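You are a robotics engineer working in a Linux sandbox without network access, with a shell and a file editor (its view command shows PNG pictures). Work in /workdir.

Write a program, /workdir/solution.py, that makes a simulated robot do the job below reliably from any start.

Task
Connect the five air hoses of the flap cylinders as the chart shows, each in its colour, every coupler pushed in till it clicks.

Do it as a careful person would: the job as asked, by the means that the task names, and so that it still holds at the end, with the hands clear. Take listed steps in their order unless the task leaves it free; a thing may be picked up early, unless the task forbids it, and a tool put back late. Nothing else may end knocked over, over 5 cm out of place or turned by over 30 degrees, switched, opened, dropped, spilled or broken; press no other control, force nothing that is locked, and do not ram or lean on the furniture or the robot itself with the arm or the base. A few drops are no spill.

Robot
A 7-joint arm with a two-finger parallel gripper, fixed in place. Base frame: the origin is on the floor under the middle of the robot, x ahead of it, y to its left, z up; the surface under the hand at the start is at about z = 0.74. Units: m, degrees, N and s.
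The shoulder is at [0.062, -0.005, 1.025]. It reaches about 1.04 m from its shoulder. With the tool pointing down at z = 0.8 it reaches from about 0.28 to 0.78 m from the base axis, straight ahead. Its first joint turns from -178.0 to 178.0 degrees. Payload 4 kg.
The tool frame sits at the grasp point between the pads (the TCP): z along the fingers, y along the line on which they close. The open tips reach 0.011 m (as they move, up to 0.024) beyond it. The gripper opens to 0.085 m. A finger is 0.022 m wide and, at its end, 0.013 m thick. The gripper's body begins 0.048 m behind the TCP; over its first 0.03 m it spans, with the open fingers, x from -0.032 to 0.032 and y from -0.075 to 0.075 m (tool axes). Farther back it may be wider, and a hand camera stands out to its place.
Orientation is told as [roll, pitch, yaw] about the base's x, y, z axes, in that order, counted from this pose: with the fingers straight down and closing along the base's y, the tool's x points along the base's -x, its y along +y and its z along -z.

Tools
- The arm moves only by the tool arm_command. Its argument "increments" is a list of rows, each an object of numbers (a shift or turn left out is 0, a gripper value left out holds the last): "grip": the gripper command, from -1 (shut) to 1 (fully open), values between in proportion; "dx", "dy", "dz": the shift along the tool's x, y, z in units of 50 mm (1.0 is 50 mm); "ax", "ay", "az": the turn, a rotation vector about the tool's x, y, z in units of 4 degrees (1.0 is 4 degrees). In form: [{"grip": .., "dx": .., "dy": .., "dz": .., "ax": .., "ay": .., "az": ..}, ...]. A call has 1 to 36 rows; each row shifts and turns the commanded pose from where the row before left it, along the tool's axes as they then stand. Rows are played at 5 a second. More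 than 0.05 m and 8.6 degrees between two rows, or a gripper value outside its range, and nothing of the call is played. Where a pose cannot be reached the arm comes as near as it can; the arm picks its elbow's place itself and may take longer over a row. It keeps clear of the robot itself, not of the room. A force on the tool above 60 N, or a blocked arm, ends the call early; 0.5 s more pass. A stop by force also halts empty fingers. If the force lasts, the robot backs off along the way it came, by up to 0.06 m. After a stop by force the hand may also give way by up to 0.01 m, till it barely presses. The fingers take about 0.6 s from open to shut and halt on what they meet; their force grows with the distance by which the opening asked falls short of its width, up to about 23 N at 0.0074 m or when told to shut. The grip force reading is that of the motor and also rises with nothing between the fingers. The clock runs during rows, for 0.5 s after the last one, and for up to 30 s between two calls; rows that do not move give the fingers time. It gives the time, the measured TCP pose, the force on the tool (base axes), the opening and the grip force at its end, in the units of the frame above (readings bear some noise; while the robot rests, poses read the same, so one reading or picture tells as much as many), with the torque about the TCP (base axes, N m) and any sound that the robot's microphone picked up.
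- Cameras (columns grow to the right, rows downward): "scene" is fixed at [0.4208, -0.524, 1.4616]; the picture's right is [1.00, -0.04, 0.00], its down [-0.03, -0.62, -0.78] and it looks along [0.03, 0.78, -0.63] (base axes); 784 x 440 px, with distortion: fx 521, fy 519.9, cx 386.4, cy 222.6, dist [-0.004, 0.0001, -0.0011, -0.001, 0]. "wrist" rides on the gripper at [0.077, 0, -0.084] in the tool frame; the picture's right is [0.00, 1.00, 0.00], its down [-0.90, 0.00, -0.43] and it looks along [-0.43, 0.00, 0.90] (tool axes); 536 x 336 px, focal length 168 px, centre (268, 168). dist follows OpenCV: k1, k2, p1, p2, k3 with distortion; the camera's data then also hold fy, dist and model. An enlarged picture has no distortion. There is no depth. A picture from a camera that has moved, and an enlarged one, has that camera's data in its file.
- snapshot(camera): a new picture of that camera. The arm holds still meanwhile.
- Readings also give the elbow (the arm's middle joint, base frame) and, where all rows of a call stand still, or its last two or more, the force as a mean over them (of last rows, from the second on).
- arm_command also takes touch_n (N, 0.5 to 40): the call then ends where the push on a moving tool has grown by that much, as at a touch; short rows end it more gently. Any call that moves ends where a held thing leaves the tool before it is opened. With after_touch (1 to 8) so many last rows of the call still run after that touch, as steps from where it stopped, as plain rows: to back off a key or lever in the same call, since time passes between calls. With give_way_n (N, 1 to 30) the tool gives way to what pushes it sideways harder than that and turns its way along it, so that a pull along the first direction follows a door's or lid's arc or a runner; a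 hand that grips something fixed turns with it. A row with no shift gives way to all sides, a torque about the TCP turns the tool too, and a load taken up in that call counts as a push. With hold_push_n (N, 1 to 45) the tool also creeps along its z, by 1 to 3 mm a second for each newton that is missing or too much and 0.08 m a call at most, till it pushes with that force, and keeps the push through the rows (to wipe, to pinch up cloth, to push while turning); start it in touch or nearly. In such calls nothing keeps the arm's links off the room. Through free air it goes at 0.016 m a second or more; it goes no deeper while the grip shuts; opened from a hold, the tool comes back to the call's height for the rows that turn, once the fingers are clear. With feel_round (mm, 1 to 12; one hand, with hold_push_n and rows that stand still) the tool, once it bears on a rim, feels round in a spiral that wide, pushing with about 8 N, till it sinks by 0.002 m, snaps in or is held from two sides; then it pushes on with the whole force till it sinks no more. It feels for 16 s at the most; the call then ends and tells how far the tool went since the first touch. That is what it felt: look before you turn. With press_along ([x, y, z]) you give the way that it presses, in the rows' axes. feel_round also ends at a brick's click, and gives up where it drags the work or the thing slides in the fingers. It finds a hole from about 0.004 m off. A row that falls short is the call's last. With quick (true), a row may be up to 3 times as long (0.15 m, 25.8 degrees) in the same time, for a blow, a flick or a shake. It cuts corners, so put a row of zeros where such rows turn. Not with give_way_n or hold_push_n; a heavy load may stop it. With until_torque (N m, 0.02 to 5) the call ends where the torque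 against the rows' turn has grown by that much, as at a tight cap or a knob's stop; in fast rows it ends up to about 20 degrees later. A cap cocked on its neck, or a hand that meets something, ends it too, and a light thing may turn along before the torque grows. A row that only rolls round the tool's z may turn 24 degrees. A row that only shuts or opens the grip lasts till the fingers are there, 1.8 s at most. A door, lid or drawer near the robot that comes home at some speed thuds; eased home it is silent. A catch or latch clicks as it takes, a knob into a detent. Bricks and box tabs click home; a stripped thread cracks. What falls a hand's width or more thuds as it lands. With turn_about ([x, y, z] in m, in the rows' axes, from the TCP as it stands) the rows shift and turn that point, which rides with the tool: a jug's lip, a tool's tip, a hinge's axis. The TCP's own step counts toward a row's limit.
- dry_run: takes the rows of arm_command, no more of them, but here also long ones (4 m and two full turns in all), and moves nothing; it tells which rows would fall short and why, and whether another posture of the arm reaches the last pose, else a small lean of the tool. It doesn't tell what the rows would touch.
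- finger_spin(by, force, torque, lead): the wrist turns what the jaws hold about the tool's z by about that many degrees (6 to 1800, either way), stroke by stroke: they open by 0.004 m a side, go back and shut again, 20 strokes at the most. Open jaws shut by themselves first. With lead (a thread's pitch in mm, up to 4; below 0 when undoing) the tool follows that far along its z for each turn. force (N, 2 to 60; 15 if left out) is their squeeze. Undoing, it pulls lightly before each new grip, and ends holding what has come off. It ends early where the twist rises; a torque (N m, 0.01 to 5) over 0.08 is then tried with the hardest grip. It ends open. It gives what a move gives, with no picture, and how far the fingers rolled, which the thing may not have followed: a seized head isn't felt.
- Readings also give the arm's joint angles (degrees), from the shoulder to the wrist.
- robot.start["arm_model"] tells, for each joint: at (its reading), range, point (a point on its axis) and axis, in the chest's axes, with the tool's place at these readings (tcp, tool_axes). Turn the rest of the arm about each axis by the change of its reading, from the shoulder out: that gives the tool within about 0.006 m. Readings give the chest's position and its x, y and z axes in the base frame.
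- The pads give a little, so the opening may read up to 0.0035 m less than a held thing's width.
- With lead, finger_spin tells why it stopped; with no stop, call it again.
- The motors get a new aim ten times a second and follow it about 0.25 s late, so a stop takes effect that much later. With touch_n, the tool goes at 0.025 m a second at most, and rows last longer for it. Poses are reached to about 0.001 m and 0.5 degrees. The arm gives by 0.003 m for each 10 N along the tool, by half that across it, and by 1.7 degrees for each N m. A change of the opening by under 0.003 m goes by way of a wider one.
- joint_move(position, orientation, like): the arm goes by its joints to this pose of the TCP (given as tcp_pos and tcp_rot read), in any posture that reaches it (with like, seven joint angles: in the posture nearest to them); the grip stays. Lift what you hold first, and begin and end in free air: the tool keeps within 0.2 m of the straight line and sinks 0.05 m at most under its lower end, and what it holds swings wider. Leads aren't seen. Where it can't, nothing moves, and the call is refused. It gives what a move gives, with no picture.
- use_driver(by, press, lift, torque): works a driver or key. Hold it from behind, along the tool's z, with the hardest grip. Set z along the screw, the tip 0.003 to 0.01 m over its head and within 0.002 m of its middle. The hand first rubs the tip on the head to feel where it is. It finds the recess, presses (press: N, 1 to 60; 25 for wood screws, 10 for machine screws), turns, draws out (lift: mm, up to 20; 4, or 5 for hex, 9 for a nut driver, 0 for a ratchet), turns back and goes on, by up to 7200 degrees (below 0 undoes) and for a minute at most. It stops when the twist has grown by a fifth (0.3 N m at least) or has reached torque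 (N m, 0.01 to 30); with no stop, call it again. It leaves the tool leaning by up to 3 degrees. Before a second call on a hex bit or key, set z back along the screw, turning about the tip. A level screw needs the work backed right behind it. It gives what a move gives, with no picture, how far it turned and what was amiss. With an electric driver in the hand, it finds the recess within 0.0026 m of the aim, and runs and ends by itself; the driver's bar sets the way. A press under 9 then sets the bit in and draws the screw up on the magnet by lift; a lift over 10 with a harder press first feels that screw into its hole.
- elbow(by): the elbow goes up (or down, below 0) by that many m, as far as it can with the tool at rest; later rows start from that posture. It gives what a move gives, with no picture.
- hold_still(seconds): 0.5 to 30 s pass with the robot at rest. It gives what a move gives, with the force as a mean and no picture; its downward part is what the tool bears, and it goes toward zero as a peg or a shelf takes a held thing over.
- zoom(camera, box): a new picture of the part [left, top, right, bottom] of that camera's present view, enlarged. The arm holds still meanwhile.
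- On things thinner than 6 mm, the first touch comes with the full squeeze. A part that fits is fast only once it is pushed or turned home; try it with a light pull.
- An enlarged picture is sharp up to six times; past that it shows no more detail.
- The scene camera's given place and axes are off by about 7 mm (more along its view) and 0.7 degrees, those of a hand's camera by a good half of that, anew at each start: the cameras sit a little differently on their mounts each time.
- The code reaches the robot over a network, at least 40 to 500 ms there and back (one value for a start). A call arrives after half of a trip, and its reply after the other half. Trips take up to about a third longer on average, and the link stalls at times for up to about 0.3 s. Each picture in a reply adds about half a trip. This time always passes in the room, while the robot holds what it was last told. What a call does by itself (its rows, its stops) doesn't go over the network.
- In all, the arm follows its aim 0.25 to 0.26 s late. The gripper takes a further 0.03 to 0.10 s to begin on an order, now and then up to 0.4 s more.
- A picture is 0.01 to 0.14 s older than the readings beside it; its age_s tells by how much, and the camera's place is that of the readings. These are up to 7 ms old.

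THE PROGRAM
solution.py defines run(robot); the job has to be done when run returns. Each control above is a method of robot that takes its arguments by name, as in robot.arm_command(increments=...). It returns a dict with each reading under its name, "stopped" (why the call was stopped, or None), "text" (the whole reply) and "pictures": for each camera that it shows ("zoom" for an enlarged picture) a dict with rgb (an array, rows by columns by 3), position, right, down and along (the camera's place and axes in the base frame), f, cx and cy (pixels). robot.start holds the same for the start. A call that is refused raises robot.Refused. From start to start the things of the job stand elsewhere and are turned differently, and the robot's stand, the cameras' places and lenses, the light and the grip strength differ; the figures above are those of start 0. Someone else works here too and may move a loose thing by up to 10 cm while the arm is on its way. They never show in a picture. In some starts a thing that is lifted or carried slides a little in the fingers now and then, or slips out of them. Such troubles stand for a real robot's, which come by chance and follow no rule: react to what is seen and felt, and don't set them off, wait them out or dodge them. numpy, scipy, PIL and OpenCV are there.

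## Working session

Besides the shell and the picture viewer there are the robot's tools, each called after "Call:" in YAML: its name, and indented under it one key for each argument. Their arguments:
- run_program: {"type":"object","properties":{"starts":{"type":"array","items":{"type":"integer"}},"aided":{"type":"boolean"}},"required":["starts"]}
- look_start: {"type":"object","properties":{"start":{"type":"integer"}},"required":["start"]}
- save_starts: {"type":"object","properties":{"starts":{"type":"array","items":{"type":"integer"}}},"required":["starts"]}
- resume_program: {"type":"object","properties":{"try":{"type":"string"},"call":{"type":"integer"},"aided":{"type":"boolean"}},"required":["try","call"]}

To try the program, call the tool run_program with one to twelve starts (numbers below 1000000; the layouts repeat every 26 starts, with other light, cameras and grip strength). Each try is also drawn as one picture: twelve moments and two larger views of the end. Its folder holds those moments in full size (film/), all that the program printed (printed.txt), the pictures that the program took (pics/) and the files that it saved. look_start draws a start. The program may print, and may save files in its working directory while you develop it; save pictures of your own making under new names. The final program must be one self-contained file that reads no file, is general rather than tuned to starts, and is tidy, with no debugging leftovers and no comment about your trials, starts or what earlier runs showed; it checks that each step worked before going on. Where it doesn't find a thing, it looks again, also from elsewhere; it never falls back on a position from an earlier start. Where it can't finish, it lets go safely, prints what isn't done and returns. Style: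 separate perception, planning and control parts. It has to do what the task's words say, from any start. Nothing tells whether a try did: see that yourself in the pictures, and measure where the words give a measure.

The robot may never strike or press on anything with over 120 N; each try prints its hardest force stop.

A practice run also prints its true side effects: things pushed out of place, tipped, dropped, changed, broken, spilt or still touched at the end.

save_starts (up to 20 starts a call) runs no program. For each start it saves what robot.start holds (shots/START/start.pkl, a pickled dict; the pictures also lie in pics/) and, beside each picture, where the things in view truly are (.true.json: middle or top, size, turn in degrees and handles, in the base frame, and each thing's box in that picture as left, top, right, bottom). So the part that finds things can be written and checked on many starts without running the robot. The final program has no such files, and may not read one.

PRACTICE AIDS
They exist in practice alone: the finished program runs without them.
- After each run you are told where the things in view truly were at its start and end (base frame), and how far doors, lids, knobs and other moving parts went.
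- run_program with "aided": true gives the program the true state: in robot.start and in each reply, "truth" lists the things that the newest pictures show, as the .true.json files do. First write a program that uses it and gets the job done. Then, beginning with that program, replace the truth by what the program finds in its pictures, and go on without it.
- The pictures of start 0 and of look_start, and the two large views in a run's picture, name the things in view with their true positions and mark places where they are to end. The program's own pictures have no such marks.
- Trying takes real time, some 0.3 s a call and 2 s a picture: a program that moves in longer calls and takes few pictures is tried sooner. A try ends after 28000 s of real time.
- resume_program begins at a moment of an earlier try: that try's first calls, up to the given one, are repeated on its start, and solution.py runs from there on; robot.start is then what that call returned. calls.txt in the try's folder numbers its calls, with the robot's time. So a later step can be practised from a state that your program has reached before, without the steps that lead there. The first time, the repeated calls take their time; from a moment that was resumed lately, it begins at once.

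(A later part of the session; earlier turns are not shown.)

```bash
cd /workdir && ls && wc -l dev/src/*.py && cat dev/src/10_base.py dev/src/20_view.py
```

```text
__pycache__
dev
pics
runs
shots
solution.py
start0
  281 dev/src/10_base.py
  297 dev/src/20_view.py
  318 dev/src/30_coupler.py
  124 dev/src/40_room.py
   77 dev/src/45_joints.py
  105 dev/src/50_path.py
  411 dev/src/55_grasp.py
  136 dev/src/60_arm.py
   80 dev/src/65_scout.py
  164 dev/src/70_hand.py
   64 dev/src/80_job.py
 2057 total
"""Connects the five air hoses of the flap cylinders as the chart shows.

The file has four parts: the shapes of the things, perception, planning and control.
Lengths are in metres, angles in degrees and forces in newtons.
"""
from collections import Counter
from dataclasses import astuple, dataclass, field, replace
from functools import cached_property, lru_cache
from itertools import combinations, product

import cv2
import numpy as np
from scipy import ndimage
from scipy.optimize import least_squares
from scipy.spatial.transform import Rotation

# ======================================================================================
# Shapes of the things
# ======================================================================================

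# The rig's own frame has its origin in the mouth of the port IN; u runs to the right along
# the row of ports, v away from the robot and z up.
PORTS = {
    "left ROD": (-0.305, 0.0), "left REAR": (-0.185, 0.0),
    "A": (-0.088, 0.0), "B": (-0.044, 0.0), "IN": (0.0, 0.0), "C": (0.044, 0.0), "D": (0.088, 0.0),
    "right REAR": (0.185, 0.0), "right ROD": (0.305, 0.0),
    "AIR": (-0.165, 0.095),
}
RING_INNER, RING_OUTER = 0.0084, 0.012
BENCH_Z, PLATE_Z = -0.0495, -0.0435
NOMINAL_BENCH_HEIGHT = 0.74
BENCH_FRONT, BENCH_SIDE = -0.255, 0.53     # the bench reaches at least this far toward the robot and to the sides
PLATE = (-0.405, 0.405, -0.055, 0.125)
CHART_FOOT, CHART_LEAN = 0.15, 0.36

# Solid parts as (u from, u to, v from, v to, top).
RIG_PARTS = [
    (*PLATE, PLATE_Z),
    (-0.110, 0.110, -0.021, 0.021, 0.0),       # valve block
    (-0.102, 0.102, 0.021, 0.076, 0.0),        # its solenoids
    (-0.325, -0.165, -0.020, 0.020, 0.0),      # cylinders
    (0.165, 0.325, -0.020, 0.020, 0.0),
    (-0.390, -0.325, -0.013, 0.013, -0.008),   # their rods
    (0.325, 0.390, -0.013, 0.013, -0.008),
    (-0.245, -0.144, 0.072, 0.118, 0.0),       # regulator
    (-0.236, -0.198, 0.077, 0.113, 0.030),     # its knob
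    (-0.234, -0.196, 0.058, 0.072, 0.008),     # its gauge
]
RIG_BOXES = np.array([[(u0, v0, -1.0), (u1, v1, top)] for u0, u1, v0, v1, top in RIG_PARTS])

# A coupler along its axis, counted from its middle toward its tip.
TIP, NUT_FACE, SLEEVE_FRONT, SLEEVE_BACK, CONE_BACK = 0.0235, 0.0105, 0.0015, -0.0175, -0.0235
SLEEVE_RADIUS, CONE_RADIUS, HOSE_RADIUS = 0.007, 0.0039, 0.003
TAPER, NIPPLE_RADIUS, TIP_RADIUS = 0.021, 0.0035, 0.0022
SEATED_HEIGHT = 0.0118
HOSE_LENGTH, TRACE_STEP = 0.338, 0.008
COLOURS = ("red", "blue", "yellow")

# The hand in the tool frame.
TOOL_DOWN = np.diag([-1.0, 1.0, -1.0])
CAMERA_PLACE = np.array([0.0768, 0.0, -0.0841])
CAMERA_AXES = np.array([[0.0, 1.0, 0.0], [-0.9025, 0.0, -0.4307], [-0.4307, 0.0, 0.9025]]).T
FULL_OPENING = 0.0854
PAD_HALF_WIDTH, PAD_END = 0.011, 0.0238
WRIST_BEHIND_TCP = 0.3095

SHOULDER = np.array([0.06, 0.0, 1.025])
UPPER_ARM, FOREARM = 0.421, 0.314
MAST = np.array([-0.047, 0.167])     # the camera mast on the robot's stand
ARM_STIFFNESS, SIDE_STIFFNESS = 1400.0, 5000.0
SAFE_HEIGHT = 1.04       # at which the TCP passes over plugged hoses and the chart

UP = np.array([0.0, 0.0, 1.0])


# ======================================================================================
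# Geometry
# ======================================================================================

def unit(v):
    v = np.asarray(v, float)
    return v / np.maximum(np.linalg.norm(v, axis=-1, keepdims=True), 1e-12)


def turn(rotation_vector):
    """The matrix of a rotation vector in degrees."""
    return Rotation.from_rotvec(rotation_vector, degrees=True).as_matrix()


def level(azimuth):
    return np.array([np.cos(np.radians(azimuth)), np.sin(np.radians(azimuth)), 0.0])


def azimuth_of(v):
    return float(np.degrees(np.arctan2(v[1], v[0])))


def angle_between(a, b):
    return float(np.degrees(np.arccos(np.clip(unit(a) @ unit(b), -1.0, 1.0))))


def wrapped(angle):
    return (angle + 180.0) % 360.0 - 180.0


def ramp(x, zero, one):
    """Rises from 0 where x is at the first value to 1 where it is at the second."""
    return np.clip((x - zero) / (one - zero), 0.0, 1.0)


def dot(a, b):
    return np.sum(a * b, axis=-1)


def distance(a, b):
    return np.linalg.norm(np.subtract(a, b), axis=-1)


def box_distance(points, boxes):
    """The distance of points from the nearest of boxes (low corner, high corner); below zero inside."""
    flat, boxes = np.float32(points.reshape(-1, 3).T.copy()), np.float32(boxes)[..., None]
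    x, y, z = (np.maximum(boxes[:, 0, k] - flat[k], flat[k] - boxes[:, 1, k]) for k in range(3))
    outside = np.sqrt(np.maximum(x, 0) ** 2 + np.maximum(y, 0) ** 2 + np.maximum(z, 0) ** 2)
    return (outside + np.minimum(np.maximum(np.maximum(x, y), z), 0)).min(axis=0).reshape(points.shape[:-1])


def turn_onto(a, b):
    """The least rotation that takes direction a to direction b."""
    return turn(unit(np.cross(a, b)) * angle_between(a, b))


def across(axis):
    """Two unit vectors at right angles to an axis (or to each of an array of axes)."""
    axis = np.asarray(axis, float)
    helper = np.where(np.abs(axis[..., 2:]) < 0.9, UP, np.array([1.0, 0.0, 0.0]))
    first = unit(np.cross(axis, helper))
    return first, np.cross(axis, first)


def spread_directions(count):
    """Unit vectors spread evenly over the sphere."""
    k = np.arange(count) + 0.5
    z, phi = 1 - 2 * k / count, np.pi * (1 + 5 ** 0.5) * k
    return np.column_stack([np.sqrt(1 - z * z) * np.cos(phi), np.sqrt(1 - z * z) * np.sin(phi), z])


@dataclass
class Pose:
    """A pose of the tool: the place of the TCP and the tool's axes as columns."""
    place: np.ndarray
    axes: np.ndarray

    @classmethod
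    def read(cls, reply):
        rotation = Rotation.from_euler("xyz", reply["tcp_rot"], degrees=True).as_matrix()
        return cls(np.array(reply["tcp_pos"], float), rotation @ TOOL_DOWN)

    @classmethod
    def compose(cls, place, yaw, swing):
        """The tool turned by yaw about the vertical, then swung by a level rotation vector."""
        return cls(np.asarray(place, float), turn(swing) @ turn(yaw * UP) @ TOOL_DOWN)

    def yaw_and_swing(self):
        fingers = self.axes[:, 2]
        swing = unit(np.cross(-UP, fingers)) * angle_between(-UP, fingers)
        return azimuth_of(-(turn(-swing) @ self.axes[:, 0])), swing

    def shifted(self, shift):
        return Pose(self.place + shift, self.axes)

    def to_base(self, points):
        return self.place + np.asarray(points) @ self.axes.T

    def to_tool(self, points):
        return (np.asarray(points) - self.place) @ self.axes

    def turned(self, yaw):
        return Pose(self.place, turn(yaw * UP) @ self.axes)

    def wrist(self):
        return self.place - WRIST_BEHIND_TCP * self.axes[:, 2]


@dataclass
class Rig:
    """Where the plate with the ports stands, and each port's measured offset from the drawing."""
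    origin: np.ndarray
    yaw: float
    offsets: dict = field(default_factory=dict)

    def __post_init__(self):
        self.axes = turn(self.yaw * UP)
        self.right, self.back = self.axes[:, 0], self.axes[:, 1]

    def to_base(self, points):
        return self.origin + np.asarray(points, float) @ self.axes.T

    def to_rig(self, points):
        return (np.asarray(points) - self.origin) @ self.axes

    def port(self, name):
        return self.to_base([*PORTS[name], 0.0]) + self.offsets.get(name, 0.0)

    def seated(self, name, colour):
        """A coupler as it sits in a port."""
        return Coupler(colour, self.port(name) + SEATED_HEIGHT * UP, -UP)

    def clearance(self, points):
        """The distance of points from the bench and the rig; below zero inside them."""
        local = self.to_rig(points)
        return np.minimum(box_distance(local, RIG_BOXES), local[..., 2] - BENCH_Z)

    def chart_clearance(self, points):
        """The distance of points from the strip behind the plate in which the chart stands."""
        local = self.to_rig(points)
        height = local[..., 2] - BENCH_Z
        return np.maximum(CHART_FOOT + CHART_LEAN * height - local[..., 1], height - 0.27)


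@dataclass(eq=False)
class Coupler:
    """A coupler by its middle and the direction in which its tip points."""
    colour: str
    middle: np.ndarray
    axis: np.ndarray

    def at(self, along):
        return self.middle + np.multiply.outer(along, self.axis)

    def in_base(self, pose):
        return Coupler(self.colour, pose.to_base(self.middle), pose.axes @ self.axis)

    def in_tool(self, pose):
        return Coupler(self.colour, pose.to_tool(self.middle), self.axis @ pose.axes)


@dataclass(eq=False)
class Hose:
    """What is seen of a hose: its line (from a port, if it has one), its loose couplers and its ports."""
    colour: str
    line: np.ndarray
    loose: list
    ports: list

    @property
    def whole(self):
        return len(self.loose) + len(self.ports) == 2

    @property
    def traced(self):
        """Whether the line runs from end to end."""
        return self.whole or TRACE_STEP * len(self.line) > HOSE_LENGTH - 0.02


@dataclass(frozen=True)
class Link:
    """A line of the chart."""
    colour: str
    ports: tuple

    def __str__(self):
        return f"{self.colour} hose from {self.ports[0]} to {self.ports[1]}"

    @property
    def middle(self):
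        """Where it is along the row of ports."""
        return (PORTS[self.ports[0]][0] + PORTS[self.ports[1]][0]) / 2


@dataclass
class Bench:
    """What is known: the rig, the colour of the coupler in each port, the hoses, and where grasps failed."""
    rig: Rig
    plugged: dict = field(default_factory=dict)
    hoses: list = field(default_factory=list)
    mishaps: list = field(default_factory=list)

    def done_ends(self, link):
        return [port for port in link.ports if port in self.plugged]


# ======================================================================================
# Perception: pictures
# ======================================================================================

@dataclass
class Tint:
    """How a camera shows grey, and the hue in which it shows the blue plate."""
    white: np.ndarray
    plate_hue: float = 0.14


class View:
    """A picture with its camera; mount is that camera's error (shift, then rotation vector)."""

    def __init__(self, picture, mount=None, tint=None):
        self.picture = picture
        self.rgb = np.asarray(picture["rgb"], np.float32)
        self.grey = self.rgb.mean(axis=2)
        self.height, self.width = self.grey.shape
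        self.tint = tint or Tint(white_of(self.rgb))
        self.focal = np.array([picture["f"], picture.get("fy", picture["f"])], float)
        self.centre = np.array([picture["cx"], picture["cy"]], float) - 0.5
        self.distortion = picture.get("dist")
        left, _, right = np.linalg.svd(np.column_stack([picture[k] for k in ("right", "down", "along")]))
        self.given = np.array(picture["position"], float), left @ right
        self.remount(np.zeros(6) if mount is None else mount)

    def remount(self, mount):
        place, axes = self.given
        self.place, self.axes = place + axes @ mount[:3], axes @ turn(mount[3:])

    def tool(self):
        """The tool's pose when a picture of the wrist camera was taken."""
        place, axes = self.given
        tool_axes = axes @ CAMERA_AXES.T
        return Pose(place - tool_axes @ CAMERA_PLACE, tool_axes)

    def depth(self, points):
        return (points - self.place) @ self.axes[:, 2]

    def project(self, points):
        local = (np.asarray(points) - self.place) @ self.axes
        flat = local[..., :2] / np.maximum(local[..., 2:], 1e-3)
        if self.distortion is not None:
            k1, k2, p1, p2, k3 = self.distortion
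            x, y = np.clip(flat[..., 0], -1.5, 1.5), np.clip(flat[..., 1], -1.5, 1.5)
            r2 = x * x + y * y
            gain = 1 + r2 * (k1 + r2 * (k2 + r2 * k3))
            flat = np.stack([x * gain + 2 * p1 * x * y + p2 * (r2 + 2 * x * x),
                             y * gain + p1 * (r2 + 2 * y * y) + 2 * p2 * x * y], axis=-1)
        return flat * self.focal + self.centre

    def rays(self, pixels):
        flat = (np.asarray(pixels, float) - self.centre) / self.focal
        return unit(np.concatenate([flat, np.ones_like(flat[..., :1])], axis=-1) @ self.axes.T)

    def shows(self, pixels, margin=0.0):
        x, y = pixels[..., 0], pixels[..., 1]
        return (x >= margin) & (x <= self.width - 1 - margin) & (y >= margin) & (y <= self.height - 1 - margin)

    def pixel_size(self, points):
        return self.depth(points) / self.focal[0]

    @cached_property
    def light(self):
        """The red, green and blue light, as shares of that of a grey surface."""
        return np.moveaxis(cv2.GaussianBlur((self.rgb / np.float32(self.tint.white)) ** 2.2, (0, 0), 0.6), -1, 0)

    @cached_property
    def blue_hue(self):
        red, green, blue = self.light
        return (green - red) / np.maximum(blue - red, 1e-3)

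    @cached_property
    def colours(self):
        """For each colour of hose, how surely each pixel has it (0 to 1)."""
        red, green, blue = self.light
        warm_hue = (green - blue) / np.maximum(red - blue, 1e-3)
        greener = cv2.medianBlur(self.blue_hue, 3) - self.tint.plate_hue
        maps = {
            "red": ramp((red - green) / (red + 0.02), 0.3, 0.6) * ramp(np.abs(warm_hue), 0.3, 0.15),
            "yellow": ramp((red - blue) / (red + 0.03), 0.3, 0.6) * ramp(np.abs(warm_hue - 0.62), 0.35, 0.25),
            "blue": ramp((blue - red) / (blue + 0.04), 0.3, 0.6) * ramp(greener, 0.02, 0.045) * ramp(greener, 0.3, 0.2),
        }
        return {colour: values.astype(np.float32) for colour, values in maps.items()}

    @cached_property
    def hose_maps(self):
        """For each colour, maps that peak along its hoses and along the hoses that may cover them."""
        soft = {colour: cv2.GaussianBlur(values, (0, 0), 1.6) for colour, values in self.colours.items()}
        return {colour: (soft[colour], sum(soft.values()) - soft[colour]) for colour in soft}

    @cached_property
    def smooth(self):
        return cv2.GaussianBlur(self.rgb, (0, 0), 0.8)

    def colour_at(self, colour, points):
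        """How surely the points show the colour, and whether they are in the picture."""
        pixels = self.project(points)
        return sample(self.colours[colour], pixels), self.shows(pixels) & (self.depth(points) > 0.03)


def sample(image, pixels, interpolation=cv2.INTER_LINEAR):
    """The image's values at fractional pixels; outside it, those of its border."""
    shape = pixels.shape[:-1]
    flat = np.clip(pixels.reshape(-1, 2), -1e4, 1e4).astype(np.float32)
    padded = np.resize(flat, (len(flat) // 256 + 1, 256, 2))
    values = cv2.remap(image, padded, None, interpolation, borderMode=cv2.BORDER_REPLICATE)
    return values.reshape(-1, *image.shape[2:])[:len(flat)].reshape(*shape, *image.shape[2:])


def white_of(rgb):
    """The colour of the grey surfaces in a picture."""
    pixels = rgb.reshape(-1, 3)
    bright = pixels.mean(axis=1)
    grey = (np.ptp(pixels, axis=1) < 0.35 * bright) & (bright > 0.6 * np.percentile(bright, 90)) & (bright < 240)
    return np.median(pixels[grey] if grey.sum() > 100 else pixels, axis=0).clip(1.0)


def plane_grid(origin, first, second, steps_first, steps_second):
    """Points of a plane, as rows along second by columns along first."""
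    return origin + steps_first[None, :, None] * first + steps_second[:, None, None] * second


# ======================================================================================
# Perception: the rig
# ======================================================================================

def find_plate(views, bench_height):
    """The rig's rough pose from its dark blue plate, or None."""
    cell = 0.005
    steps = np.arange(-1.1, 1.1, cell)
    grid = plane_grid((bench_height + PLATE_Z - BENCH_Z) * UP, level(0), level(90), steps, steps)
    votes = np.zeros(grid.shape[:2], np.float32)
    for view in views:
        red, green, blue = np.moveaxis(view.rgb / view.tint.white, -1, 0)
        plate = ((blue > 2.2 * red + 0.04) & (blue > 1.6 * green)).astype(np.float32)
        pixels = view.project(grid)
        votes = np.maximum(votes, sample(plate, pixels) * view.shows(pixels))
    half = np.arange(-0.46, 0.461, cell)
    x, y = np.meshgrid(half, half)
    middle = (PLATE[2] + PLATE[3]) / 2

    def match(yaw):
        u, v = x * level(yaw)[0] + y * level(yaw)[1], y * level(yaw)[0] - x * level(yaw)[1]
        beyond = np.maximum(np.abs(u) - PLATE[1], np.abs(v) - (PLATE[3] - middle))
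        kernel = np.where(beyond < 0, 1.0, np.where(beyond < 0.03, -0.7, 0.0)) * (beyond > -0.03)
        score = cv2.filter2D(votes, -1, kernel.astype(np.float32)) / kernel.clip(0).sum()
        row, column = np.unravel_index(score.argmax(), score.shape)
        return score.max(), yaw, grid[row, column]

    rough = max(map(match, np.arange(0, 180, 4.0)), key=lambda m: m[0])
    score, yaw, centre = max(map(match, rough[1] + np.arange(-3, 3.1, 0.5)), key=lambda m: m[0])
    if score < 0.25:
        return None
    if level(yaw + 90) @ centre < 0:
        yaw += 180
    return Rig(centre - middle * level(yaw + 90) - PLATE_Z * UP, wrapped(yaw))


def ring_scores(view, guess, reach, cell):
    """How well a port's dark ring fits at each level shift from the guess, as rows of y by columns of x."""
    rim = 0.015
    steps = np.arange(-int(rim / cell), int(rim / cell) + 1) * cell
    radius = np.hypot(*np.meshgrid(steps, steps))
    ring = np.clip((RING_OUTER - radius) / cell + 0.5, 0, 1) * np.clip((radius - RING_INNER) / cell + 0.5, 0, 1)
    used = (radius < rim) & (radius > 0.006)
    wide = np.arange(-int((rim + reach) / cell), int((rim + reach) / cell) + 1) * cell
    patch = sample(view.grey, view.project(plane_grid(guess, level(0), level(90), wide, wide)))
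    score = cv2.matchTemplate(patch, (1 - ring).astype(np.float32), cv2.TM_CCOEFF_NORMED,
                              mask=used.astype(np.float32))
    return np.where(np.abs(score) <= 1.0, score, 0.0)


def find_ring(view, guess, reach):
    """The pixel of the port's dark ring that lies within reach of the guess, or None."""
    cell = 0.0004
    if not view.shows(view.project(guess + 0.015 * np.array([level(a) for a in range(0, 360, 45)]))).all():
        return None
    score = ring_scores(view, guess, reach, cell)
    row, column = np.unravel_index(score.argmax(), score.shape)
    if score.max() < 0.7 or not (0 < row < len(score) - 1 and 0 < column < len(score) - 1):
        return None

    def peak(before, at, after):
        return 0.5 * (before - after) / (before - 2 * at + after)

    found = np.array([column + peak(*score[row, column - 1:column + 2]),
                      row + peak(*score[row - 1:row + 2, column])]) - (len(score) - 1) / 2
    return view.project(guess + np.append(found * cell, 0.0))


def centred_on_ports(views, rig):
    """The rig shifted and turned to where the most rings lie near its ports."""
    cell = 0.001

    def match(yaw):
        trial = Rig(rig.origin, yaw)
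        votes = sum(ndimage.maximum_filter((ring_scores(view, trial.port(name), 0.07, cell) - 0.6).clip(0), 11)
                    for view in views for name in PORTS if view.shows(view.project(trial.port(name)), -60))
        votes = ndimage.gaussian_filter(votes, 3.0)
        shift = np.array(np.unravel_index(votes.argmax(), votes.shape))[::-1] - (len(votes) - 1) / 2
        return votes.max(), Rig(rig.origin + np.append(shift * cell, 0.0), yaw)

    return max(map(match, rig.yaw + np.array([-3.0, -1.5, 0.0, 1.5, 3.0])), key=lambda m: m[0])[1]


def measure_rig(views, rig):
    """Fits the ports and the wrist camera's mount to pictures of the ports from several sides.

    Gives the rig, the mount and the number of sightings that agree with the fit.
    """
    names, mount, agreeing = list(PORTS), np.zeros(6), 0
    rig = centred_on_ports(views, rig)
    for reach, slack in ((0.016, 1e-5), (0.008, 1e-4), (0.003, 4e-4)):
        sightings = [(view, name, pixel) for view in views for name in names
                     if (pixel := find_ring(view, rig.port(name), reach)) is not None]
        if len(sightings) < 8:
            return rig, mount, 0

        def unpack(x):
            return Rig(x[6:9], x[9], dict(zip(names, slack * x[10:].reshape(-1, 3))))

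        def misfit(x):
            for view in views:
                view.remount(x[:6])
            trial = unpack(x)
            errors = [(view.project(trial.port(name)) - pixel) / 0.25 for view, name, pixel in sightings]
            return np.concatenate([*errors, x[:3] / 0.006, x[3:6] / 0.6, x[10:]])

        start = np.concatenate([mount, rig.origin, [rig.yaw], np.zeros(3 * len(names))])
        scale = np.concatenate([[1e-3] * 3, [0.1] * 3, [1e-3] * 3, [0.1], np.ones(3 * len(names))])
        fit = least_squares(misfit, start, x_scale=scale, loss="soft_l1")
        errors = np.linalg.norm(misfit(fit.x)[:2 * len(sightings)].reshape(-1, 2), axis=1)
        rig, mount, agreeing = unpack(fit.x), fit.x[:6], int((errors < 3.0).sum())
    return rig, mount, agreeing


def measure_tint(views):
    """The tint that the pictures of the plate have in common."""
    white = np.median([view.tint.white for view in views], axis=0)
    hues = []
    for view in views:
        view = View(view.picture, tint=Tint(white))
        red, _, blue = view.light
        hues.append(view.blue_hue[blue > 4 * red + 0.15])
    return Tint(white, float(np.median(np.concatenate(hues))))


# ======================================================================================
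# Perception: the chart
# ======================================================================================

def farthest_along(region, start):
    """The cell of a winding region that is farthest, going within it, from a cell."""
    reached = np.zeros(region.shape, np.uint8)
    reached[tuple(start)] = 1
    front = reached.copy()
    while (grown := cv2.dilate(reached, np.ones((3, 3))) & region & (1 - reached)).any():
        front, reached = grown, reached | grown
    cells = np.argwhere(front)
    return cells[len(cells) // 2]


def chart_lines(view, rig):
    """The coloured lines on the chart: for each its colour and its two ends in the base frame."""
    face = plane_grid(rig.to_base([0.0, CHART_FOOT, BENCH_Z]), rig.right, unit(UP + CHART_LEAN * rig.back),
                      np.arange(-0.45, 0.55, 0.001), np.arange(0.03, 0.36, 0.001))
    pixels = view.project(face)
    red, _, blue = view.light
    inks = {**view.colours, "blue": ramp((blue - red) / (blue + 0.04), 0.35, 0.65)}
    lines = []
    for colour, ink in inks.items():
        mask = (sample(ink, pixels) > 0.4) & view.shows(pixels)
        regions, count = ndimage.label(ndimage.distance_transform_edt(~mask) < 9)
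        for region in (np.uint8(regions == k) for k in range(1, count + 1)):
            if (mask & region).sum() > 200:
                first = farthest_along(region, np.argwhere(region)[0])
                lines.append((colour, np.array([face[tuple(first)], face[tuple(farthest_along(region, first))]])))
    return lines


def links_of(lines, rig):
    """The five links that the chart's lines stand for, or None.

    Nine of their ends lie close together in a row, in the order of the ports; the regulator's lies above them.
    """
    for five in combinations(lines, len(PORTS) // 2):
        u, _, z = rig.to_rig(np.vstack([ends for _, ends in five])).T
        *row, top = np.argsort(z)
        above_row = z - np.polyval(np.polyfit(u[row], z[row], 1), u)
        if np.abs(above_row[row]).max() < 0.012 and above_row[top] > 0.05 and np.diff(np.sort(u[row])).max() < 0.08:
            names = dict(zip([*sorted(row, key=lambda end: u[end]), top], PORTS))
            return [Link(colour, tuple(sorted((names[2 * k], names[2 * k + 1]), key=list(PORTS).index)))
                    for k, (colour, _) in enumerate(five)]
    return None
```

```bash
cd /workdir && cat dev/src/30_coupler.py
```

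```text
# ======================================================================================
# Perception: couplers
# ======================================================================================

# Places on a coupler (along its axis, across it) that have its colour, and ones that have not.
COLOURED_SPOTS = np.array([*product((-0.001, -0.008, -0.015), (-0.004, 0.0, 0.004)),
                           (-0.021, 0.0), (-0.027, 0.0), (-0.033, 0.0)])
PLAIN_SPOTS = np.array([*product((-0.001, -0.008, -0.015), (-0.0095, 0.0095)),
                        *product((0.008, 0.014), (-0.003, 0.0, 0.003)), (-0.031, -0.0075), (-0.031, 0.0075)])


def coupler_likeness(views, colour, middles, axes):
    """For each view and each pose of a coupler, how well the colours agree (1 at best); NaN out of view."""
    spots = np.vstack([COLOURED_SPOTS, PLAIN_SPOTS])
    weights = np.concatenate([np.full(len(COLOURED_SPOTS), 1 / len(COLOURED_SPOTS)),
                              np.full(len(PLAIN_SPOTS), -1.5 / len(PLAIN_SPOTS))])
    scores = []
    for view in views:
        side = unit(np.cross(axes, middles - view.place))
        points = middles[:, None] + spots[:, :1] * axes[:, None] + spots[:, 1:] * side[:, None]
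        values, shown = view.colour_at(colour, points)
        scores.append(np.where(shown.mean(axis=1) > 0.85, values @ weights, np.nan))
    return np.array(scores)


def agreed(scores):
    """One score from those of the views: two must see the thing, and the worst of more counts little."""
    ranked = -np.sort(-np.nan_to_num(scores, nan=-9.0), axis=0)
    others = ranked[2:]
    weights = 0.4 * (others > -9.0)
    return (ranked[:2].clip(-1).sum(axis=0) + (weights * others.clip(0)).sum(axis=0)) / (2 + weights.sum(axis=0))


def thick_spots(views, colour, rig):
    """Places at which the colour is as thick as a sleeve in two views or more, the likeliest first."""
    thickness = [cv2.distanceTransform((view.colours[colour] > 0.5).astype(np.uint8), cv2.DIST_L2, 5)
                 for view in views]
    found = []
    for view, thick in zip(views, thickness):
        smooth = cv2.GaussianBlur(thick, (0, 0), 1.5)
        rows, columns = np.nonzero((smooth == ndimage.maximum_filter(smooth, 9)) & (thick >= 2.0))
        depths = SLEEVE_RADIUS * view.focal[0] / thick[rows, columns, None] * np.linspace(0.6, 1.35, 120)
        rays = view.rays(np.column_stack([columns, rows]))
        points = view.place + depths[..., None] * (rays / (rays @ view.axes[:, 2])[:, None])[:, None]
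        fits = []
        for other, other_thick in zip(views, thickness):
            pixels = other.project(points)
            share = sample(other_thick, pixels) * other.pixel_size(points) / SLEEVE_RADIUS
            fits.append(np.where(other.shows(pixels), 1 - np.abs(share - 1), np.nan))
        free = (rig.clearance(points) > -0.002) | (rig.to_rig(points)[..., 1] < BENCH_FRONT)
        fit = np.where(free & (rig.chart_clearance(points) > 0.01), agreed(np.array(fits)), 0.0)
        found += [(row.max(), line[row.argmax()]) for row, line in zip(fit, points) if row.max() > 0.62]
    spots = []
    for _, point in sorted(found, key=lambda f: -f[0]):
        if all(np.linalg.norm(point - other) > 0.006 for other in spots):
            spots.append(point)
    return spots[:30]


def find_couplers(views, colour, rig):
    """The couplers of one colour that the views show, plugged or loose."""
    directions, shifts = spread_directions(400), np.array([0.003, 0.0075, 0.012])
    axes = np.repeat(directions, len(shifts), axis=0)
    found = []
    for spot in thick_spots(views, colour, rig):
        middles = spot + axes * np.tile(shifts, len(directions))[:, None]
        scores = agreed(coupler_likeness(views, colour, middles, axes))
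        if scores.max() > 0.5:
            coupler = fit_coupler(views, Coupler(colour, middles[scores.argmax()], axes[scores.argmax()]))
            found.append((likeness_of(views, coupler), coupler))
    couplers = []
    for score, coupler in sorted(found, key=lambda f: -f[0]):
        apart = all(np.linalg.norm(coupler.at(-0.008) - other.at(-0.008)) > 0.011 for other in couplers)
        sunk = rig.clearance(coupler.middle) < 0.0 and rig.to_rig(coupler.middle)[1] > BENCH_FRONT
        if score > 0.66 and apart and not sunk:
            couplers.append(coupler)
    return couplers


def settled(coupler, rig, slack):
    """The coupler laid flat on the bench, where it is seen to lie nearly so."""
    rest = rig.origin[2] + BENCH_Z + SLEEVE_RADIUS
    heights = coupler.at(np.array([SLEEVE_BACK, NUT_FACE]))[:, 2] - rest
    if heights.max() > slack or heights.min() < -0.006:
        return coupler
    return Coupler(coupler.colour, np.append(coupler.middle[:2], rest), unit(coupler.axis * [1, 1, 0]))


def sleeve_share(view, coupler):
    """The share of the coupler's sleeve that shows its colour."""
    along, aside = np.array([*product(np.linspace(-0.016, 0.0, 6), np.linspace(-0.005, 0.005, 5))]).T
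    side = unit(np.cross(coupler.axis, coupler.middle - view.place))
    return view.colour_at(coupler.colour, coupler.at(along) + np.outer(aside, side))[0].mean()


def unseated(views, bench, suspect):
    """The ports in view whose coupler is missing or, where that is suspected, is hardly seen or stands proud."""
    ports = []
    for port, colour in bench.plugged.items():
        seat = bench.rig.seated(port, colour)
        showing = [view for view in views if view.shows(view.project(seat.middle), 25)]
        if len(showing) >= 2:
            share = np.mean([sleeve_share(view, seat) for view in showing])
            if share < 0.15 or suspect and (share < 0.33 or fit_coupler(showing, seat).middle[2] - seat.middle[2] > 0.0028):
                ports.append(port)
    return ports


def likeness_of(views, coupler):
    return float(agreed(coupler_likeness(views, coupler.colour, coupler.middle[None], coupler.axis[None]))[0])


def flank(view, coupler, ends, radii, count):
    """Points of the outline of a cylinder or cone on the coupler's axis, with their outward directions."""
    to_camera = view.place - coupler.middle
    height = to_camera @ coupler.axis
    level_part = to_camera - height * coupler.axis
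    near, slope = unit(level_part), (radii[1] - radii[0]) / (ends[1] - ends[0])
    cosine = (radii[0] + slope * (height - ends[0])) / max(np.linalg.norm(level_part), 1e-6)
    if abs(cosine) > 0.85:
        return np.zeros((0, 3)), np.zeros((0, 3))
    shares = np.tile(np.linspace(0.0, 1.0, count + 2)[1:-1], 2)
    radial = cosine * near + np.outer(np.repeat([-1, 1], count) * np.sqrt(1 - cosine ** 2), np.cross(coupler.axis, near))
    points = coupler.at(ends[0] + shares * (ends[1] - ends[0])) + (radii[0] + shares * (radii[1] - radii[0]))[:, None] * radial
    return points, unit(radial - slope * coupler.axis)


def rim(view, coupler, along, radius, count):
    """Points of the near half of a circle on the coupler, with the directions across it toward the tip."""
    to_camera = view.place - coupler.middle
    near = unit(to_camera - (to_camera @ coupler.axis) * coupler.axis)
    angles = np.arcsin(np.linspace(-0.9, 0.9, count))
    radial = np.outer(np.cos(angles), near) + np.outer(np.sin(angles), np.cross(coupler.axis, near))
    points = coupler.at(along) + radius * radial
    outward = unit(np.cross(np.cross(coupler.axis, radial), points - view.place))
    return points, outward * np.sign(outward @ coupler.axis)[:, None]


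def coloured_outline(view, coupler):
    parts = [flank(view, coupler, (SLEEVE_BACK, SLEEVE_FRONT), (SLEEVE_RADIUS, SLEEVE_RADIUS), 8),
             flank(view, coupler, (CONE_BACK, SLEEVE_BACK), (CONE_RADIUS, SLEEVE_RADIUS), 3),
             rim(view, coupler, SLEEVE_FRONT, SLEEVE_RADIUS, 9)]
    return np.vstack([points for points, _ in parts]), np.vstack([outward for _, outward in parts])


def colour_edges(view, colour, points, outward, reach):
    """How far out from each point the colour ends, and how clearly it does (0 to 1)."""
    steps = np.linspace(-reach, reach, 25)
    values, shown = view.colour_at(colour, points[:, None] + steps[:, None] * outward[:, None])
    drop = np.clip(values[:, :-1] - values[:, 1:], 0.0, None)
    middles = (steps[:-1] + steps[1:]) / 2
    width = 1.5 * view.pixel_size(points)[:, None] + reach / 12
    nearby = np.exp(-0.5 * ((middles[:, None] - middles) / width[..., None]) ** 2)
    best = middles[(np.einsum("nij,nj->ni", nearby, drop) * (1 - 0.4 * np.abs(middles) / reach)).argmax(axis=1)]
    drop *= np.abs(middles - best[:, None]) < 2 * width
    total = drop.sum(axis=1)
    return drop @ middles / np.maximum(total, 1e-6), ramp(total, 0.3, 0.7) * shown.all(axis=1)


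def nudged(coupler, points, outward, offsets, weights, shifts, spins):
    """The coupler moved, by the given kinds of shift and spin, so that its outline goes out by the offsets."""
    lever = 0.02
    effect = np.hstack([outward @ shifts.T, np.cross(points - coupler.middle, outward) @ spins.T / lever])
    motion, trust = np.zeros(effect.shape[1]), np.ones(len(offsets))
    for _ in range(6):
        weighted = effect * (weights ** 2 * trust)[:, None]
        motion = np.linalg.solve(weighted.T @ effect + np.eye(len(motion)) / 0.003 ** 2, weighted.T @ offsets)
        errors = np.abs(effect @ motion - offsets) * weights
        trust = 1 / (1 + (errors / max(1.0, 2 * np.median(errors))) ** 2)
    spin = np.degrees(motion[len(shifts):] @ spins / lever)
    return Coupler(coupler.colour, coupler.middle + motion[:len(shifts)] @ shifts, turn(spin) @ coupler.axis)


def fit_coupler(views, coupler, reaches=(0.004, 0.003, 0.002, 0.002, 0.0015)):
    """The coupler moved till its coloured outline lies on the edges in the views."""
    for reach in reaches:
        parts = []
        for view in views:
            points, outward = coloured_outline(view, coupler)
            offsets, clear = colour_edges(view, coupler.colour, points, outward, reach)
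            parts.append((points, outward, offsets, clear / (0.5 * np.abs(view.pixel_size(points)) + 0.0002)))
        coupler = nudged(coupler, *map(np.concatenate, zip(*parts)), np.eye(3), np.array(across(coupler.axis)))
    return coupler


def sharp_edges(view, coupler):
    """The edges of a held coupler that the pads leave in clear view, in short pieces; the sleeve's front first."""
    parts = [rim(view, coupler, SLEEVE_FRONT, SLEEVE_RADIUS, 45),
             rim(view, coupler, SLEEVE_BACK, SLEEVE_RADIUS, 27),
             rim(view, coupler, CONE_BACK, CONE_RADIUS, 9),
             rim(view, coupler, TIP, TIP_RADIUS, 9),
             flank(view, coupler, (0.012, 0.015), (NIPPLE_RADIUS, NIPPLE_RADIUS), 9),
             flank(view, coupler, (0.0178, TAPER), (NIPPLE_RADIUS, NIPPLE_RADIUS), 9),
             flank(view, coupler, (TAPER, TIP), (NIPPLE_RADIUS, TIP_RADIUS), 9),
             flank(view, coupler, (CONE_BACK, SLEEVE_BACK), (CONE_RADIUS, SLEEVE_RADIUS), 9)]
    return [np.vstack(column).reshape(-1, 9, 3) for column in zip(*parts)]


def edge_offsets(view, coupler, reach):
    """For each piece of edge: its middle, its outward direction, how far out the picture has it and how clearly."""
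    points, outward = sharp_edges(view, coupler)
    steps = np.arange(-reach, reach + 0.01, 0.25)
    size = view.pixel_size(coupler.middle)
    values = sample(view.smooth, view.project(points[:, :, None] + size * steps[:, None] * outward[:, :, None]),
                    cv2.INTER_CUBIC)
    values[:5] -= values[:5].mean(axis=-1, keepdims=True)
    contrast, steps = np.sqrt(distance(values[:, :, 4:], values[:, :, :-4])).mean(axis=1), steps[2:-2]
    best = (contrast * np.exp(-0.5 * (steps / reach) ** 2)).argmax(axis=1)
    peaks = contrast[np.arange(len(best)), best]
    weights = (contrast - 0.7 * peaks[:, None]).clip(1e-9) * (np.abs(steps - steps[best, None]) < 1.6)
    clear = ramp(peaks ** 2, 1.5, 10.0) * view.shows(view.project(points), 2).all(axis=1)
    return points.mean(axis=1), unit(outward.mean(axis=1)), size * (weights @ steps) / weights.sum(axis=1), clear


def fit_edges(view, coupler, reaches, floor):
    """The held coupler moved onto the picture's edges, and the share of its edges above a floor that agree."""
    size = view.pixel_size(coupler.middle)
    spins = np.array([view.tool().axes[:, 1], 0.1 * unit(view.place - coupler.middle)])
    for reach in reaches:
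        points, outward, offsets, clear = edge_offsets(view, coupler, reach)
        weights = clear * (points[:, 2] > floor) / (0.3 * size)
        coupler = nudged(coupler, points, outward, offsets, weights, np.eye(3), spins)
    points, _, offsets, clear = edge_offsets(view, coupler, 4)
    agreeing = ramp(clear, 0.0, 0.4) * ramp(np.abs(offsets) / size, 1.6, 0.6)
    return agreeing[points[:, 2] > floor].mean() if (points[:, 2] > floor).any() else 0.0, coupler


def fit_held(view, guess, floor=0.0):
    """The coupler between the pads, fitted to one close picture; None where it doesn't fit."""
    along = np.arange(-0.02, 0.02, 0.0003)
    bulge, closing = unit(view.place - guess.middle), view.tool().axes[:, 1]
    coloured = view.colour_at(guess.colour, guess.at(along) + SLEEVE_RADIUS * bulge)[0] - 0.5
    middle = guess.at(along[np.cumsum(coloured).argmax()] - SLEEVE_FRONT)
    axis = unit(guess.axis - (guess.axis @ closing) * closing)
    fits = [fit_edges(view, guess, (6, 4, 4), floor)]
    for deeper, pivot in product((0.0, -0.004, 0.004), (0, -8, 8, -18, 18, -30, 30)):
        if fits[-1][0] > 0.9:
            break
        slid = Coupler(guess.colour, middle - deeper * bulge, turn(pivot * closing) @ axis)
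        fits.append(fit_edges(view, slid, (12, 8, 5, 4, 4), floor))
    support, coupler = max(fits, key=lambda fit: fit[0])
    return coupler if support > 0.65 else None


# ======================================================================================
# Perception: hoses
# ======================================================================================

def hose_evidence(views, colour, points):
    """For each view, how much the points look like the middle of a hose of the colour; NaN out of view."""
    scores = []
    for view in views:
        pixels = view.project(points)
        own, covered = (sample(image, pixels) for image in view.hose_maps[colour])
        scores.append(np.where(view.shows(pixels) & (view.depth(points) > 0.03), np.maximum(own, 0.5 * covered), np.nan))
    return np.array(scores)


def trace_hose(views, coupler, rig):
    """The line of the hose from a coupler on, a hose's length long, and how clearly each point is seen."""
    step, beam = TRACE_STEP, 250
    bends = np.array([(0.0, 0.0)] + [(np.tan(np.radians(bend)) * np.cos(side), np.tan(np.radians(bend)) * np.sin(side))
                                     for bend, count in ((6, 6), (13, 10), (22, 12))
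                                     for side in np.arange(count) * 2 * np.pi / count])
    bend_cost = 3.0 * dot(bends, bends)
    lines, headings, totals = coupler.at(CONE_BACK)[None, None], -coupler.axis[None], np.zeros(1)
    for _ in range(round(HOSE_LENGTH / step)):
        first, second = across(headings)
        onward = unit(headings[:, None] + bends[:, :1] * first[:, None] + bends[:, 1:] * second[:, None])
        points = lines[:, -1, None] + step * onward
        gain = np.nan_to_num(hose_evidence(views, coupler.colour, points), nan=0.45).mean(axis=0)
        sunk = ramp(rig.clearance(points), 0.002, -0.004) * (rig.to_rig(points)[..., 1] > BENCH_FRONT)
        scores = (totals[:, None] + gain - sunk - bend_cost).ravel()
        points, onward = points.reshape(-1, 3), onward.reshape(-1, 3)
        order = np.argsort(-scores)[:8 * beam]
        cells = np.hstack([points[order] / 0.002, onward[order] / 0.25]).round().astype(int) @ 1009 ** np.arange(6)
        kept = order[np.sort(np.unique(cells, return_index=True)[1])[:beam]]
        lines = np.concatenate([lines[kept // len(bends)], points[kept, None]], axis=1)
        headings, totals = onward[kept], scores[kept]
    return lines[0], agreed(hose_evidence(views, coupler.colour, lines[0]))


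def seen_part(line, evidence):
    """The line up to where it is lost from sight for long."""
    lost = np.flatnonzero(ndimage.uniform_filter1d(evidence.clip(0), 7, mode="nearest") < 0.4)
    return line[:max(lost[0] - 1, 2)] if len(lost) else line


def find_hoses(views, bench):
    """The hoses that the views show."""
    rig, plugged, hoses = bench.rig, bench.plugged, []
    for colour in COLOURS:
        seats = {rig.seated(port, colour): port for port in plugged if plugged[port] == colour}
        loose = [settled(coupler, rig, 0.004) for coupler in find_couplers(views, colour, rig)
                 if all(distance(coupler.at(-0.008), seat.at(np.linspace(-0.05, 0.0, 6))).min() > 0.015 for seat in seats)]
        ends = [seat for seat in seats if sum(view.shows(view.project(seat.middle)) for view in views) >= 2] + loose
        lines, partners = {}, {}
        for end in ends:
            if end in partners:
                continue
            line, evidence = trace_hose(views, end, rig)
            lines[end] = seen_part(line, evidence)
            gaps = {other: distance(line[-6:], other.at(CONE_BACK)).min() for other in [*seats, *loose]
                    if other is not end and other not in partners and (line[-4] - line[-7]) @ other.axis > 0}
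            partner = min(gaps, key=gaps.get, default=None)
            if partner and gaps[partner] < 0.018 and evidence.clip(0).mean() > 0.55:
                partners[end], partners[partner] = partner, end
                lines[end] = line[:len(line) - 5 + distance(line[-6:], partner.at(CONE_BACK)).argmin()]
                lines.pop(partner, None)
        for end, line in lines.items():
            if end in partners or all(distance(lines[whole], end.at(-0.008)).min() > 0.012 for whole in partners if whole in lines):
                both = [end] + ([partners[end]] if end in partners else [])
                ports = [seats[c] for c in both if c in seats]
                line = line[::-1] if ports and end not in seats else line
                hoses.append(Hose(colour, line, [c for c in both if c not in seats], ports))
    return hoses
```

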